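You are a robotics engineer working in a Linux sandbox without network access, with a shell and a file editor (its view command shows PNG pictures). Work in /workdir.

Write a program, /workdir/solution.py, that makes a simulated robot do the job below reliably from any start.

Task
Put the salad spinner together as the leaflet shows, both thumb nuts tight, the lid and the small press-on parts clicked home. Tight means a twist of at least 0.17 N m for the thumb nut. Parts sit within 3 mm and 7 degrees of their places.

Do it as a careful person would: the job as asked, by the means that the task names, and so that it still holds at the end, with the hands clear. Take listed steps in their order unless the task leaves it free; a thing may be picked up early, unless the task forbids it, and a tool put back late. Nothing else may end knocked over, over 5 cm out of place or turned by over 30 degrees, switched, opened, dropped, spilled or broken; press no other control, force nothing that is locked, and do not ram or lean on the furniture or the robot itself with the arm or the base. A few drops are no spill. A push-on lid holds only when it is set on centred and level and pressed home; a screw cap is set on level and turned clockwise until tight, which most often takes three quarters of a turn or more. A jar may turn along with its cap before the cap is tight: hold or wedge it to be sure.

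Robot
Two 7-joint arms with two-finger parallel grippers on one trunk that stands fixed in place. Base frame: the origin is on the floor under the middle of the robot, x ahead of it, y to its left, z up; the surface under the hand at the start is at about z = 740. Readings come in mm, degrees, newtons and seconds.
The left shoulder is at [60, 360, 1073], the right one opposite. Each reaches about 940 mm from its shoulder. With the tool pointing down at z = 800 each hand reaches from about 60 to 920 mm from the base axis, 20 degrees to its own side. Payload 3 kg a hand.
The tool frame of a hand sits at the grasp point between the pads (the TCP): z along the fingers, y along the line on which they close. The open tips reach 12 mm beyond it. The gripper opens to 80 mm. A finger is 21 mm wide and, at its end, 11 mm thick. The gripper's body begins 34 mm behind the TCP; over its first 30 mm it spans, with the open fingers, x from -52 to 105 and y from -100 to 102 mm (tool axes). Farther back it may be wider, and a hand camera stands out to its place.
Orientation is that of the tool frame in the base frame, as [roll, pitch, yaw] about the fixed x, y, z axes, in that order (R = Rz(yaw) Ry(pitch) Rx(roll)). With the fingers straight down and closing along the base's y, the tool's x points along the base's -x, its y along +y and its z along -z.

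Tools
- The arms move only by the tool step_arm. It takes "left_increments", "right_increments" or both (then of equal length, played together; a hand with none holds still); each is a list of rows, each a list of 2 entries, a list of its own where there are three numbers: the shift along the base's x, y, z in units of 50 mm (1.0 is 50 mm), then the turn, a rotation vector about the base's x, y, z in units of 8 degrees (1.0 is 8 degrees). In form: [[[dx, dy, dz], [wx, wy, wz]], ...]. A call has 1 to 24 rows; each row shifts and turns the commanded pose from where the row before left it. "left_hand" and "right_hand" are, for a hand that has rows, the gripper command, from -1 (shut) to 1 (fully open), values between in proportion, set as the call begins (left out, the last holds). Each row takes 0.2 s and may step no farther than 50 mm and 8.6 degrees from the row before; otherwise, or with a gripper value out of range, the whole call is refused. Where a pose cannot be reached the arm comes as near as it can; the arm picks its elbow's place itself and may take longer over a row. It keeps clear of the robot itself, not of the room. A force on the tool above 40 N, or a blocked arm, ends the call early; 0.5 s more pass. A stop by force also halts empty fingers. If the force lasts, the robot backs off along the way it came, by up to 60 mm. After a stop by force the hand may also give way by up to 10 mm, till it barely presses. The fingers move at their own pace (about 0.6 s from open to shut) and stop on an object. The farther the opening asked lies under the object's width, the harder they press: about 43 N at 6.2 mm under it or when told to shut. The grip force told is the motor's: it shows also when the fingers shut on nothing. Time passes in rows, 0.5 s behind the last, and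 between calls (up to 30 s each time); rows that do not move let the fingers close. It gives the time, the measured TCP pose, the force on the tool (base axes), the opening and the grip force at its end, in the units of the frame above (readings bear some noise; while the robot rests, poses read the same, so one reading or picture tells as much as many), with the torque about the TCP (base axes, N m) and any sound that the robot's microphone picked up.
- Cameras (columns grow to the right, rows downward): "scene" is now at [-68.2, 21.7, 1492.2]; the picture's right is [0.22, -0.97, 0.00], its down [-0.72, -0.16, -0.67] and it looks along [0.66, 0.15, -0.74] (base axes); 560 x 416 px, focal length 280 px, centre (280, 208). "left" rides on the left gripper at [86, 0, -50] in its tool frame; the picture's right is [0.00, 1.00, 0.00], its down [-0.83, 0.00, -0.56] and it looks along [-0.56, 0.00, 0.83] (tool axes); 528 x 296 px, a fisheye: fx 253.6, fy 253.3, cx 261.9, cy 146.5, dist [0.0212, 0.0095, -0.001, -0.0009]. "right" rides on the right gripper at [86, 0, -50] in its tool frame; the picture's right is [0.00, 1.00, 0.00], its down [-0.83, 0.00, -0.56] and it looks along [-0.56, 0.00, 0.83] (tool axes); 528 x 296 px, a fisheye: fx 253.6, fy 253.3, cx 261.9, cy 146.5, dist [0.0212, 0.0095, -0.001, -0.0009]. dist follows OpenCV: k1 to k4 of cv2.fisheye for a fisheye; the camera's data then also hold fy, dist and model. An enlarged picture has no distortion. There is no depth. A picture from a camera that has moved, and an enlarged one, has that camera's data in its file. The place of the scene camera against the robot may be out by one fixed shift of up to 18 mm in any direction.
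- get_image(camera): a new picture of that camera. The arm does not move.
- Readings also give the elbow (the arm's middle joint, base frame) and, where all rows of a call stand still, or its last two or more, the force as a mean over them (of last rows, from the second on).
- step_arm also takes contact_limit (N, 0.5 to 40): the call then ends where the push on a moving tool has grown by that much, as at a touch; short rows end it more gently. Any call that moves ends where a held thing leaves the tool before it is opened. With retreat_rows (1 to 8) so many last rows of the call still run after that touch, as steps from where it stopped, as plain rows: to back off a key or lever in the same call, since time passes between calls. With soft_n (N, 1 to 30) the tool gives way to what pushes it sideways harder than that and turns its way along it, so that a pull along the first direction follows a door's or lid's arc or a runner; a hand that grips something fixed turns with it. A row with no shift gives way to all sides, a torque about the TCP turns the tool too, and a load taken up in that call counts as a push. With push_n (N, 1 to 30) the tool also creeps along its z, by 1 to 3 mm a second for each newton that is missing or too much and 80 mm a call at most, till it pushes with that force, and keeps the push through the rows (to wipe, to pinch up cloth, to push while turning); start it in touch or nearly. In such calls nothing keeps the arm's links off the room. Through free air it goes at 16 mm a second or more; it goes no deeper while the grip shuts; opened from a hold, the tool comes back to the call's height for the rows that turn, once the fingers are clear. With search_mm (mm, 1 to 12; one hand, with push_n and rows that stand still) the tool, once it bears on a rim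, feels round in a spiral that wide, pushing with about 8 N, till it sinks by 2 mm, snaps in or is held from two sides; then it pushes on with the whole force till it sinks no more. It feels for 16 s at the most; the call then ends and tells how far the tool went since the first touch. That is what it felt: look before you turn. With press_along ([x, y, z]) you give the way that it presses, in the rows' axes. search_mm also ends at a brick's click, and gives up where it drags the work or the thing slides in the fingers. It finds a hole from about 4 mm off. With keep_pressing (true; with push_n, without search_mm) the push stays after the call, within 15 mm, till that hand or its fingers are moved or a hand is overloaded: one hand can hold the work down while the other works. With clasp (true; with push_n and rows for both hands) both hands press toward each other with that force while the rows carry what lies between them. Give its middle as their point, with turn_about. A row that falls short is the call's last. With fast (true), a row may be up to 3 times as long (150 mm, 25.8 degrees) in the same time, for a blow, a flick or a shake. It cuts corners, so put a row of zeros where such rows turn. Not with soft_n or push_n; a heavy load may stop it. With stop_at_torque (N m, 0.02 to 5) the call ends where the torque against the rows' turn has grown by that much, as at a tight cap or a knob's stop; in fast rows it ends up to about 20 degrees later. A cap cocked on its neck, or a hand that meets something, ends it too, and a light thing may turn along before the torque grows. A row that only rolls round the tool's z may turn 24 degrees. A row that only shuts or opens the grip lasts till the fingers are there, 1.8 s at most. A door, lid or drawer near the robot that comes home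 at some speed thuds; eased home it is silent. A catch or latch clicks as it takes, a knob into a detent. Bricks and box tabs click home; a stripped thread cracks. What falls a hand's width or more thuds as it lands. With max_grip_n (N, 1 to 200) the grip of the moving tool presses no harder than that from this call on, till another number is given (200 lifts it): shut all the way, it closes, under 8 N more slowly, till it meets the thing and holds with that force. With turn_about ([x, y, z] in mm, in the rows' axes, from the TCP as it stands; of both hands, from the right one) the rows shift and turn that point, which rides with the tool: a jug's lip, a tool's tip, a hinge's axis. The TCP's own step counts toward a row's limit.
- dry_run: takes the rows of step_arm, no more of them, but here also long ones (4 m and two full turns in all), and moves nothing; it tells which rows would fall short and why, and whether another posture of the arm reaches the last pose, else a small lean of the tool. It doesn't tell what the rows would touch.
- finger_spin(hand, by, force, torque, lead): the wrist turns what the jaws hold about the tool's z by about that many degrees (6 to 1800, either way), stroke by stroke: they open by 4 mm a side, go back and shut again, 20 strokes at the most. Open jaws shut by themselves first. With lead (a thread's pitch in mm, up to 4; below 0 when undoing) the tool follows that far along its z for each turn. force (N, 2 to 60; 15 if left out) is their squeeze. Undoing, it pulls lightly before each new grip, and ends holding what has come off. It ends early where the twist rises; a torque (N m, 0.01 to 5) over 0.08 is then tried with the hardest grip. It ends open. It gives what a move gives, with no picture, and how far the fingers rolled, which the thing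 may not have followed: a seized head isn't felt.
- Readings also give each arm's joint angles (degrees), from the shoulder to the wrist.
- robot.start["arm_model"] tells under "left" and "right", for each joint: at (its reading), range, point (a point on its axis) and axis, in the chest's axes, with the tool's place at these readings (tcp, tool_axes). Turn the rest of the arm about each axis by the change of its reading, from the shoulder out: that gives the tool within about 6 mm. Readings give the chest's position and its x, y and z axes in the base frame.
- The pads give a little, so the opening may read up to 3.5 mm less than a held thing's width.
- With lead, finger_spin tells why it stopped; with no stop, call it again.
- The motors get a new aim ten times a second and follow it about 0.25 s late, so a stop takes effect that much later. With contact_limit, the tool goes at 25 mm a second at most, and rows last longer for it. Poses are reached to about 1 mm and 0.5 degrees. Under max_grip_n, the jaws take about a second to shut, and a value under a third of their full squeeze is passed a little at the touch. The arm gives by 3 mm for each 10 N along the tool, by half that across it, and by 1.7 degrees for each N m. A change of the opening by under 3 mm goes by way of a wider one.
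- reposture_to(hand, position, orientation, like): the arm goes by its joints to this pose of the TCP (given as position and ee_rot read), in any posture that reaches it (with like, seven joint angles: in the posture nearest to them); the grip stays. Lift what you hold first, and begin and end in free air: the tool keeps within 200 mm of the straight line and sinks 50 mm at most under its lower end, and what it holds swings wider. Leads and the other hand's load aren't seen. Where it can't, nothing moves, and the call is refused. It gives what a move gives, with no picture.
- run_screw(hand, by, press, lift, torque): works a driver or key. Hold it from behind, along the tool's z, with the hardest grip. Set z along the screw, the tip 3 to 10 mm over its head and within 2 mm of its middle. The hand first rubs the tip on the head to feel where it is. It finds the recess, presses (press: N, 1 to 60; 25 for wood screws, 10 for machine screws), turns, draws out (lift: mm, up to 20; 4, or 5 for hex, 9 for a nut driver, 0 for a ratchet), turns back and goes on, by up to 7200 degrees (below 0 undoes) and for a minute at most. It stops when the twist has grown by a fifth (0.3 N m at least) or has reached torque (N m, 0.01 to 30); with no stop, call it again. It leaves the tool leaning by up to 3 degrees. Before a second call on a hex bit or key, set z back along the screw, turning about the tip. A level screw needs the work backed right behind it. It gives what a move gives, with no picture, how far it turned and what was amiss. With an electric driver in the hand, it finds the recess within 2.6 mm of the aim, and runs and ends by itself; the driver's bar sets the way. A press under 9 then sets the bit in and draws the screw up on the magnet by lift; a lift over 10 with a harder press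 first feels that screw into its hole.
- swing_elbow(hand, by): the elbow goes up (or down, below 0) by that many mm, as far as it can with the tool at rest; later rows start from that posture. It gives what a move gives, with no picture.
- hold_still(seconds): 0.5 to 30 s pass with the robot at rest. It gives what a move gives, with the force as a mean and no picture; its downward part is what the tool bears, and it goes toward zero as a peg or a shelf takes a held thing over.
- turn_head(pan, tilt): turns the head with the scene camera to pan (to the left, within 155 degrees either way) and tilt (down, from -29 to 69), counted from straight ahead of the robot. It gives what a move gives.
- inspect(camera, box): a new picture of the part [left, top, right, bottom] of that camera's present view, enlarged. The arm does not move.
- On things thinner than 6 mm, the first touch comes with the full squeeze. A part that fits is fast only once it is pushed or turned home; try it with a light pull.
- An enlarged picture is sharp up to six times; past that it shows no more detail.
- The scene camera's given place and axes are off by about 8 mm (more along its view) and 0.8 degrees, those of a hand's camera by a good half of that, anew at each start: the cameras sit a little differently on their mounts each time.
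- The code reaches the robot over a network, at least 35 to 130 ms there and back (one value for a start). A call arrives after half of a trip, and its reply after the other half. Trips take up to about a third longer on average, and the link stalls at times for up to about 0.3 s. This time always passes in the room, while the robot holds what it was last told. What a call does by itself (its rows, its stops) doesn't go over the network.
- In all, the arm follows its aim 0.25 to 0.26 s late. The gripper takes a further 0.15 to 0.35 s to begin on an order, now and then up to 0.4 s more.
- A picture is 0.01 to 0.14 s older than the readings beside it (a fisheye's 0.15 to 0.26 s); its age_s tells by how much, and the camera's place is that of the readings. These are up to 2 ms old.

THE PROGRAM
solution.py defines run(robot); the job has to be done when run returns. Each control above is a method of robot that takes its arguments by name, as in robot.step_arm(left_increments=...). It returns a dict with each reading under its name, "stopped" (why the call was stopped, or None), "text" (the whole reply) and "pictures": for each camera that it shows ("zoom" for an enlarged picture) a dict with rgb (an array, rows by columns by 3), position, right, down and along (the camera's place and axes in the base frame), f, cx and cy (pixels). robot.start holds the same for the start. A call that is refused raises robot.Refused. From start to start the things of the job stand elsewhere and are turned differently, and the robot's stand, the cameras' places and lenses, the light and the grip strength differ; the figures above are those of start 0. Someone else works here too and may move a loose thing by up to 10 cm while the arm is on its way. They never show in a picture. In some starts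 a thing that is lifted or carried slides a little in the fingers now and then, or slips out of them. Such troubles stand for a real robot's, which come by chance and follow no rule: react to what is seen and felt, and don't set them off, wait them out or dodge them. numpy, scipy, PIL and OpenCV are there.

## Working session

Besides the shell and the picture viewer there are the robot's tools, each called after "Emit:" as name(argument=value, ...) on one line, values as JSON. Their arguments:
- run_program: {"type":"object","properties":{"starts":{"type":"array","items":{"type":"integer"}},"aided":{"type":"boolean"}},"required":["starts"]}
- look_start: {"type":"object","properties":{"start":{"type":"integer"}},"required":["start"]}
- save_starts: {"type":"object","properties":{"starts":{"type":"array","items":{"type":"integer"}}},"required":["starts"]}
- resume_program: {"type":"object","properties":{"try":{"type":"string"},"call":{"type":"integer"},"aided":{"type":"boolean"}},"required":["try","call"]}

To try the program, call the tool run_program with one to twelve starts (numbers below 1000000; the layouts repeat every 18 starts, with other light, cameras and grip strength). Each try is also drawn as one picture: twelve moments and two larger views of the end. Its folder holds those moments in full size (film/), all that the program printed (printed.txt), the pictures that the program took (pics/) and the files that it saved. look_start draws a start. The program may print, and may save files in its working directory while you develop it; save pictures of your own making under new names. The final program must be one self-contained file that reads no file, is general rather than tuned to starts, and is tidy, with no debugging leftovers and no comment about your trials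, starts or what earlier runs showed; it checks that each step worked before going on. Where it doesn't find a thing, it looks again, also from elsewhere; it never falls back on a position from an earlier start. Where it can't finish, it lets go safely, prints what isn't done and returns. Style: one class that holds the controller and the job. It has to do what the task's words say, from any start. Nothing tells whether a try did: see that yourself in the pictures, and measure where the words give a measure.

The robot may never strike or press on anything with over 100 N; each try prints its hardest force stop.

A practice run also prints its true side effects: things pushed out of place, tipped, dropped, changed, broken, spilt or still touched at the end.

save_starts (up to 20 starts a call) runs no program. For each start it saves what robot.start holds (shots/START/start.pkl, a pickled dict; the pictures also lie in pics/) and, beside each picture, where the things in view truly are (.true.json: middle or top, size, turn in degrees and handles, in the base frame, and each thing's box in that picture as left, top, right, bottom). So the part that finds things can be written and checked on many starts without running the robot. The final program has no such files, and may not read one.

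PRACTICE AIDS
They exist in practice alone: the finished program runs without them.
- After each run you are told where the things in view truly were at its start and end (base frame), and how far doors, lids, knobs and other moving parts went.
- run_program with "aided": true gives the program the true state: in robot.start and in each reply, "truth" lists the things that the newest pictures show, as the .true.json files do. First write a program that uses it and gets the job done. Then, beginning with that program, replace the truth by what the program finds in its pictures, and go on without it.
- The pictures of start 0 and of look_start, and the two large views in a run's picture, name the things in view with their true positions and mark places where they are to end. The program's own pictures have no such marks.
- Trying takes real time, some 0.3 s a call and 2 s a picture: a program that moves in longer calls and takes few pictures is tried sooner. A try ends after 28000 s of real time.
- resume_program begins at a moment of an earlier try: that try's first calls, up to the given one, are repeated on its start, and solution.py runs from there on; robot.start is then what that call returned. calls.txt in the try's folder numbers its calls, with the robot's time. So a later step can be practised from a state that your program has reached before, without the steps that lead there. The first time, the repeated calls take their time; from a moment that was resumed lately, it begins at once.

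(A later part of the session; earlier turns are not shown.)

```bash
cd /workdir && sed -n 1380,1782p solution.py
```

```text
    def way_in(self, name, P):
        """The best grasp with which the left hand can take a standing part from pose P straight to its home."""
        best, others = Record(cost=np.inf), self.obstacles(name)
        offsets = {'bush': [(0, 6)], 'idler gear': [(0, 1.5), (0, 3.5)]}.get(name, OFFSETS[:4 if name == 'crank' else 3])
        for way in grasps(name, P, PITCHES if KINDS[name].radius > 60 else (0,), offsets) if lean_of(P) < 20 else ():
            if way.cost < best.cost and reachable('left', way.tool):
                way.cost += self.risk('left', way, name, P, others) + 8 * (lean_of(P) > 6)
                if way.cost < best.cost and self.can_seat(name, inv(way.tool) @ P):
                    best, way.hand, way.rest = way, 'left', None
        return best

    def way_round(self, name, P, tilt):
        """The best grasp with which a hand can put a part down at a tilt, where it is easier to take."""
        options, others, tried = [], self.obstacles(name), set()
        for way in grasps(name, P):
            axis, pitch = way.tool[:3, :3].T @ P[:3, 2], way.pitch
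            if abs(tilt - lean_of(P)) > 20:
                upright = np.degrees(np.arctan2(-axis[0], -axis[2]))
                pitch = min(wrap(upright + tilt), wrap(upright - tilt), key=abs) if abs(axis[1]) < 0.3 else 180
            lean = abs(pitch - np.clip(pitch, PITCHES[0], PITCHES[-1]))
            for hand in SHOULDERS:
                if lean < 21 and reachable(hand, way.tool) and sum(option.cost < way.cost + 1 for option in options) < 12:
                    cost = way.cost + lean / 2 + self.risk(hand, way, name, P, others)
                    if cost < np.inf:
                        options.append(Record(**{**vars(way), 'cost': cost, 'hand': hand, 'last_pitch': pitch}))
        spots = {hand: self.spots(hand, name, P) for hand in SHOULDERS}
        for way in sorted(options, key=lambda option: option.cost)[:12]:
            for spot in spots[way.hand][:12 if tilt else None]:
                if process_time() > self.deadline:
                    break
                for way.release, Q in put_downs(way.hand, name, inv(way.tool) @ P, spot, way.last_pitch):
                    yaw = bearing(Q[:3, 2]) if tilt else yaw_of(Q) * bool(KINDS[name].period)
                    way.rest, key = resting(name, spot, yaw, tilt) if tilt else pose(spot, yaw), (*spot, yaw // 15)
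                    if key not in tried and self.may_release(way.hand, way.release, way.width, name, Q, others):
                        tried.add(key)
                        if (self.way_round(name, way.rest, 0) if tilt else self.way_in(name, way.rest)).cost < 6 + 10 * bool(tilt):
                            return way
        return Record(cost=np.inf)

    def way(self, name, seconds):
        """The best first grasp on a part that is found within about that time."""
        P, self.seatable, self.deadline = self.things[name], {}, process_time() + seconds
        best = self.way_in(name, P)
        if best.cost > 6:
            way = self.way_round(name, P, 0)
            if way.cost == np.inf and lean_of(P) > 45:
                way = self.way_round(name, P, min(90, lean_of(P)))
            best = way if way.cost + 4 < best.cost else best
        return best

    def shoves(self, name):
        """The most promising ways to push the spinner away from a part."""
        bowl, part, options = self.things['bowl'][:3, 3], self.things[name][:3, 3], []
        discs = np.vstack([discs_of(*thing) for thing in self.things.items() if thing[0] not in self.fitted])
        outline = np.vstack([circle(r, z, n=90) for r, z in ((68, 5), (80, 45), (102, 75))]) + bowl
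        for far, angle in product((25, 40, 65, 95), range(0, 360, 20)):
            shift = polar(far, angle)
            gain, reach = norm(bowl + shift - part) - norm(bowl - part), norm((bowl + shift - SHOULDERS['left'])[:2])
            if all(clearance(outline + share * shift, discs) > 3 for share in (0.5, 1)) and 420 < reach < 720:
                cost = 3 + far / 30
                starts = (tool_pose(bowl + polar(-112, angle, 102), angle + turn) for turn in (0, 180))
                options += [Record(cost=cost, promise=gain / 10 - cost, shove=shift, tool=T) for T in starts
                            if reachable('left', T) and self.room('left', T, 80) > 4][:1]
        return sorted(options, key=lambda option: -option.promise)[:12]

    def plan(self, name):
        """How to take a part; where the spinner leaves too little room for that, how to push it aside first."""
        best, things = self.way(name, 40), self.things
        best.shove = None
        for way in self.shoves(name) if best.cost > 9 and not self.on_spinner(things[name]) else ():
            self.things = {other: pose(way.shove * (other in self.fitted)) @ P for other, P in things.items()}
            way.cost, self.things = way.cost + self.way(name, 4).cost, things
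            if way.cost < best.cost:
                return way
        if best.cost == np.inf:
            raise RuntimeError(f'there is no room to take the {name}')
        return best

    # ------------------------------------------------------------ handling

    def sink(self, hand, goal, limit, stride=2.5):
        """Go down to a pose till the push grows by the limit; gives the height that is left."""
        self.go(hand, goal, stride=stride, contact_limit=limit)
        return self.tool(hand)[2, 3] - goal[2, 3]

    def grasp(self, name, way):
        hand, options = way.hand, grasps(name, self.things[name], [way.pitch], [way.offset])
        G = min((option.tool for option in options), key=lambda T: norm(between(T, way.tool)[3:]))
        self.settle(hand, raised(G, self.tool(hand)[2, 3] - G[2, 3]), 1.5)
        if self.sink(hand, raised(G, 5), 4, 5) > 4:
            raise RuntimeError(f'the fingers met something on their way to the {name}')
        self.settle(hand, raised(G, 5), 0.8)
        self.sink(hand, G, 4)
        self.close_on(hand, name, way.width)
        origin = self.things.pop(name)
        taken = inv(self.tool(hand)) @ origin
        self.held[hand] = Record(name=name, width=self.opening(hand), origin=origin, taken=taken, pose=taken)

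    def close_on(self, hand, name, width):
        self.squeeze(hand, 0)
        if not width - 6 < self.opening(hand) < width + 3:
            self.squeeze(hand, width + 14)
            raise RuntimeError(f'the {name} was not gripped')

    def let_go(self, hand, wider=8):
        held = self.held.pop(hand)
        self.things[held.name] = self.tool(hand) @ held.pose
        self.squeeze(hand, held.width + wider)

    def put_down(self, hand, T, rest):
        name = self.held[hand].name
        self.travel(hand, raised(T, 25), rest=0)
        if self.sink(hand, raised(T, 6), 4, 5) > 4 or self.sink(hand, raised(T, -4), 3) > 9:
            raise RuntimeError(f'the place for the {name} is not free')
        self.let_go(hand, 14)
        self.things[name] = rest

    def set_aside(self, hand):
        """Put a held part back where it was taken, or else on another free spot."""
        held, others, tried = self.held[hand], self.obstacles(), []
        self.take_turn(hand)
        for spot in self.spots(hand, held.name, held.origin):
            for T, P in put_downs(hand, held.name, held.pose, spot, tool_angles(self.tool(hand))[1]):
                if hand in self.held and all(norm(spot - other) > 60 for other in tried) \
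                        and self.may_release(hand, T, held.width, held.name, P, others):
                    tried.append(spot)
                    with suppress(RuntimeError):
                        self.put_down(hand, T, P)
        if hand in self.held:
            self.travel(hand, raised(held.origin @ inv(held.pose), 110))
            self.sink(hand, held.origin @ inv(held.pose), 4, 5)
            self.let_go(hand)

    def shove(self, way):
        """Push the spinner aside with the open fingers."""
        ahead = way.shove / norm(way.shove)
        self.take_turn('left')
        self.travel('left', way.tool, 80)
        self.go('left', pose(way.shove + 10 * ahead) @ way.tool, stride=4, contact_limit=12)
        self.go('left', pose(-15 * ahead) @ self.tool('left'))
        self.note('bowl', pose(way.shove) @ self.things['bowl'])
        self.find([self.frame], self.from_above('left', [self.things['bowl'][:2, 3]], level=TABLE + 60))

    def fetch(self, name):
        """Get a part into the left hand, by way of another place where that is needed."""
        clearest = {}
        for _ in range(10):
            way = self.plan(name)
            if way.shove is not None:
                self.shove(way)
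                continue
            self.take_turn(way.hand)
            top = carry(self.things[name], KINDS[name].mesh.points)[:, 2].max()
            self.missed.append(way.tool)
            self.travel(way.hand, raised(way.tool, max(40, top + 36 - way.tool[2, 3])), way.width + 10)
            if self.examine(way.hand, name, clearest):
                self.grasp(name, way)
            self.missed.pop()
            if way.hand in self.held:
                self.empty.clear()
                if way.rest is None:
                    return
                self.put_down(way.hand, way.release, way.rest)
        raise RuntimeError(f'the {name} could not be brought within reach')

    def way_home(self, name, near=None):
        """The way to put the held part home; where room is short, a square hole may start a little askew."""
        held = self.held['left'].pose
        for play in (0, 4, -4, 8, -8, 12, -12) if name in ON_SQUARES else (0,):
            way = self.seating(name, held @ pose(yaw=play), near)
            if way.cost < np.inf:
                way.home = way.tool @ held
                return way
        raise RuntimeError(f'there is no room to fit the {name}')

    def aim(self, name):
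        """Hold a part just over its home, look at both and line them up; gives the way to put it home."""
        seat, held = SEATS[name], self.held['left']
        way = self.way_home(name)
        self.travel('left', raised(way.tool, {'basket': 110, 'small gear': 36, 'crank': 54}.get(name, seat.entry + 12)))
        view = self.picture('left', middle_of(name, self.tool('left') @ held.pose), 400)
        self.measure_hold('left', view)
        if name not in ('basket', 'lid'):
            self.follow(view)
        if seat.host not in ('bowl', 'lid', 'cover'):
            self.measure_seat(view, seat.host)
        way = self.way_home(name, way.tool)
        if self.sink('left', raised(way.tool, seat.entry + 3), 4, 5) > 6:
            raise RuntimeError(f'the {name} met something on its way')
        self.settle('left', raised(way.tool, seat.entry + 2), 0.35 if name == 'bush' else 0.6)
        return way

    def work_in(self, name, T, side):
        """Lower the held part till the tool has pose T; False if it stays caught.

        Where it catches, it is lifted and tried a little aside, or rocked if it is partly on.
        """
        seat, goal = SEATS[name], T
        for attempt, limit in enumerate((5, 10, 10, 10, 10, 10)):
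            left = self.sink('left', raised(goal, -3), limit, 4) - 3
            depth = seat.entry - seat.short - left
            if self.clicked(name) or left < 3:
                return True
            if attempt == 1 and name in (*TEETH, 'crank') and depth > 2:
                rocking = np.outer([2] * 4 + [-2] * 8 + [2] * 4, np.r_[0, 0, 0, UP])
                self.play('left', rocking, push_n=5, press_along=[0, 0, -1])
            elif attempt == 5 or attempt >= 3 and depth > 4:
                break
            else:
                goal = pose(polar(1.2, side + 90 * attempt)) @ T if attempt and depth <= 4 else goal
                self.go('left', raised(goal, left + 3))
                self.settle('left', raised(goal, left + 2), 0.5)
        return left < 9 and depth > 3

    def put_in(self, name):
        """Take a part and lower it onto its seat; gives its place on its host."""
        seat = SEATS[name]
        if name in ('lid', *ON_SQUARES):
            self.sight_seat(seat.host)
        self.fetch(name)
        for side in (0, 225, 110):
            way, self.clicks = self.aim(name), min(self.clicks, 0)
            if seat.short > seat.entry or self.work_in(name, raised(way.tool, seat.short), side):
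                return inv(self.things[seat.host]) @ way.home
        raise RuntimeError(f'the {name} does not go home')

    def check(self, name, place):
        """Rise, look at a part that was let go, and note it as fitted if it sits at that place on its host."""
        part, here, host = KINDS[name], self.tool('left'), SEATS[name].host
        home = self.things[host] @ place
        self.go('left', raised(here, 25), raised(here, max(45, home[2, 3] + part.height + 30 - here[2, 3])), stride=15, rest=2)
        view = self.picture('left', middle_of(name, home), 400)
        if self.frame == 'lid':
            with suppress(RuntimeError):
                self.follow(view)
            home = self.things[host] @ place
        guesses = [home @ pose(yaw=turn) for turn in ((-8, -4, 0, 4, 8) if part.period else (0,))]
        f = locate(view, part.mesh, guesses, 12, [1, 1, 4, 3, 3, 4], self.blinds(name), (UP, here[:3, 1]))
        borne_out = is_capped(view, f.pose) if name == 'bush' else self.clicked(name) or name != 'lid'
        off = (f.pose - home)[:3, 3]
        if borne_out and f.score > 0.3 and norm(off) < 4.5 and off[2] < 3 and lean_of(f.pose) < 6:
            self.things[name] = pose(home[:3, 3], yaw_of(f.pose)) if self.frame == 'lid' \
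                else pose((*f.pose[:2, 3], home[2, 3]), yaw_of(f.pose))
        elif self.clicked(name):
            self.things[name] = home
        else:
            self.things[name] = f.pose if f.score > 0.3 else self.things[name]
            raise RuntimeError(f'the {name} does not sit at home')
        self.fitted.append(name)
        self.clicks -= SEATS[name].clicks

    def press(self, name, home):
        """Press on the middle of a part till it clicks."""
        at = (-8, 0, LID_TOP) if name == 'lid' else (0, 0, KINDS[name].height)
        heading = yaw_of(home) + 180 if name == 'lid' else yaw_of(self.tool('left'))
        T = tool_pose(carry(home, at) + 12.3 * UP, heading)
        self.go('left', raised(self.tool('left'), 30), stride=15)
        self.squeeze('left', 24 if name == 'lid' else 0)
        self.go('left', raised(T, 12), stride=15)
        for limit in (6, 12, 20):
            if not self.clicked(name):
                self.sink('left', raised(T, -8), limit)

    def hover(self, name, turn):
        """Hold the open left fingers over a nut on its stud, with the wrist at that turn."""
        at = carry(self.homes(name)[0][1], 37 * UP)
        self.squeeze('left', KINDS[name].width + 11)
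        if norm(self.tool('left')[:3, 3] - at) > 40:
            self.take_turn('left')
            self.travel('left', tool_pose(at, bearing(at - SHOULDERS['left']) + WRIST_MIDDLE['left'] + turn), rest=0)
        self.go('left', raised(self.tool('left'), at[2] - self.tool('left')[2, 3]))
        self.roll(wrist_turn('left', self.tool('left')) - turn, 22)

    def regrip(self, name):
        """Look at a nut on its stud and take it by its middle; gives its height over its seat."""
        part = KINDS[name]
        self.play('left', np.zeros((2, 6)))
        view = self.picture('left', self.things[name][:3, 3], 400)
        self.follow(view)
        seat = self.homes(name)[0][1]
        f = locate(view, part.mesh, [raised(seat, by) for by in (0, 2, 4, 6)], 1.5, [0.7, 0.7, 2, 0, 0, 0])
        if f.score < 0.3:
            self.fitted.remove(name)
            del self.things[name]
            raise RuntimeError(f'the {name} is not on its stud')
        self.things[name] = f.pose
        G = tool_pose(carry(f.pose, part.grip + UP), yaw_of(self.tool('left')))
        self.go('left', raised(G, 14), G, stride=8)
        self.settle('left', G, 0.8)
        self.close_on('left', name, part.width)
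        return f.pose[2, 3] - seat[2, 3]

    def tighten(self, name):
        """Twist a snug nut slowly; True once it has borne a twist well above the one that is asked for.

        Where the fingers slip first, the next grip tries a smaller twist.
        """
        for limit in TWISTS:
            self.hover(name, self.stroke(name)[0])
            self.regrip(name)
            if not self.roll(SWING, 3, push_n=5, stop_at_torque=limit) and 'torque' in self.now['stopped']:
                return True
        return False

    def screw_on(self, name):
        """Start a nut on its stud, run it down stroke by stroke, and tighten it."""
        if name not in self.fitted:
            self.put_in(name)
            self.things[name] = self.tool('left') @ self.held.pop('left').pose
            self.fitted.append(name)
            self.roll(wrist_turn('left', self.tool('left')) - self.stroke(name)[1], 11.7, push_n=4, stop_at_torque=0.1)
        for _ in range(25):
            first, last = self.stroke(name)
            self.hover(name, first)
            height = self.regrip(name)
            if not self.roll(first - last, 11.7, push_n=4, stop_at_torque=0.1) and height < 2.5 and self.tighten(name):
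                return self.squeeze('left', KINDS[name].width + 11)
        raise RuntimeError(f'the {name} does not get tight')

    def stand_over(self, name):
        """Look at the spinner from over a part's seat, with the hand turned so that it has room to press there."""
        home = self.homes(name)[0][1]
        at = carry(home, (KINDS[name].height + 12.3) * UP)
        poses = [tool_pose(at, heading) for heading in sorted(range(0, 360, 15), key=glare)]
        T = max(poses, key=lambda T: (reachable('left', T), self.room('left', T, 1, name, home)))
        self.take_turn('left')
        self.travel('left', raised(T, 45), 80)
        self.follow(self.picture('left', at, 400))

    def insert(self, name):
        """Put a part on its seat, unless it rests there already, and press it home if it is one that clicks."""
        if name in self.fitted:
            return
        if name in PRESS_ONS and norm((self.things[name] - self.homes(name)[0][1])[:2, 3]) < 4:
            self.stand_over(name)
            place, self.clicks = pose(SEATS[name].at), min(self.clicks, 0)
        else:
            place = self.put_in(name)
            self.let_go('left')
        if SEATS[name].clicks and not self.clicked(name):
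            self.press(name, self.things[SEATS[name].host] @ place)
        self.check(name, place)

    def press_again(self):
        """Where a catch has popped or was not heard, press the parts once more; the button presses the lid too."""
        for name in PRESS_ONS:
            if self.clicks < 0:
                self.stand_over(name)
                self.press(name, self.things[name])
        if self.clicks < 0:
            self.to_do.append('a click that was not heard')

    # ------------------------------------------------------------ the job

    def free_hands(self):
        for hand in SHOULDERS:
            if hand in self.held:
                self.set_aside(hand)
            elif self.opening(hand) < 30:
                self.squeeze(hand, self.opening(hand) + 10)

    def recover(self, name, attempt):
        """After a failed step, put down what is held and find the spinner and the loose parts anew."""
        if name in self.loose() and name not in self.things and self.on_spinner(self.tool('left')):
            self.look_on_top(name)
        if name in self.loose() and name in self.things and self.on_spinner(self.things[name]):
            if attempt % 2 and name != 'lid':
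                return
            self.fetch(name)
        self.free_hands()
        needed = [self.frame] + [name] * (name not in self.fitted)
        self.find(needed, self.overview(*OUTLOOKS[(attempt - 1) // 2]), [other for other in self.loose() if other != name])

    def assemble(self):
        self.survey()
        for name in list(self.to_do):
            for attempt in range(9):
                try:
                    if attempt:
                        self.recover(name, attempt)
                    (self.screw_on if name in NUTS else self.insert)(name)
                    self.to_do.remove(name)
                    break
                except TROUBLES as trouble:
                    print(f'{name}: {trouble}')
            else:
                return
        self.press_again()

    def run(self):
        try:
            self.assemble()
        except TROUBLES as trouble:
            print(trouble)
        for last_step in (self.free_hands, lambda: self.park('left'), lambda: self.park('right')):
            with suppress(*TROUBLES):
                last_step()
        print('Not done: ' + ', '.join(self.to_do) if self.to_do else 'The salad spinner is put together.')


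def run(robot):
    SpinnerJob(robot).run()
```

```bash
cd /workdir && for d in runs/051_*; do echo "== $d"; cat $d/printed.txt; done; ls runs/051_start101
```

```text
== runs/051_start100
crank: the crank is no longer where it was
The salad spinner is put together.
== runs/051_start101
small gear: the small gear slipped out of the fingers
small gear: the small gear slipped out of the fingers
small gear: the small gear slipped out of the fingers
small gear: the small gear slipped out of the fingers
The salad spinner is put together.
== runs/051_start84
The salad spinner is put together.
== runs/051_start85
The salad spinner is put together.
== runs/051_start86
basket: the basket slipped out of the fingers
nut 2: the nut 2 is no longer where it was
cap: the cap was not gripped
The salad spinner is put together.
== runs/051_start87
basket: the basket slipped out of the fingers
The salad spinner is put together.
== runs/051_start94
The salad spinner is put together.
== runs/051_start95
bush: the bush slipped out of the fingers
The salad spinner is put together.
== runs/051_start96
small gear: the fingers met something on their way to the small gear
The salad spinner is put together.
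== runs/051_start97
small gear: the small gear does not go home
idler gear: the idler gear is no longer where it was
The salad spinner is put together.
== runs/051_start98
The salad spinner is put together.
== runs/051_start99
bush: the spinner is no longer where it was
The salad spinner is put together.
calls.txt
film
film.png
pics
printed.txt
solution.py
```

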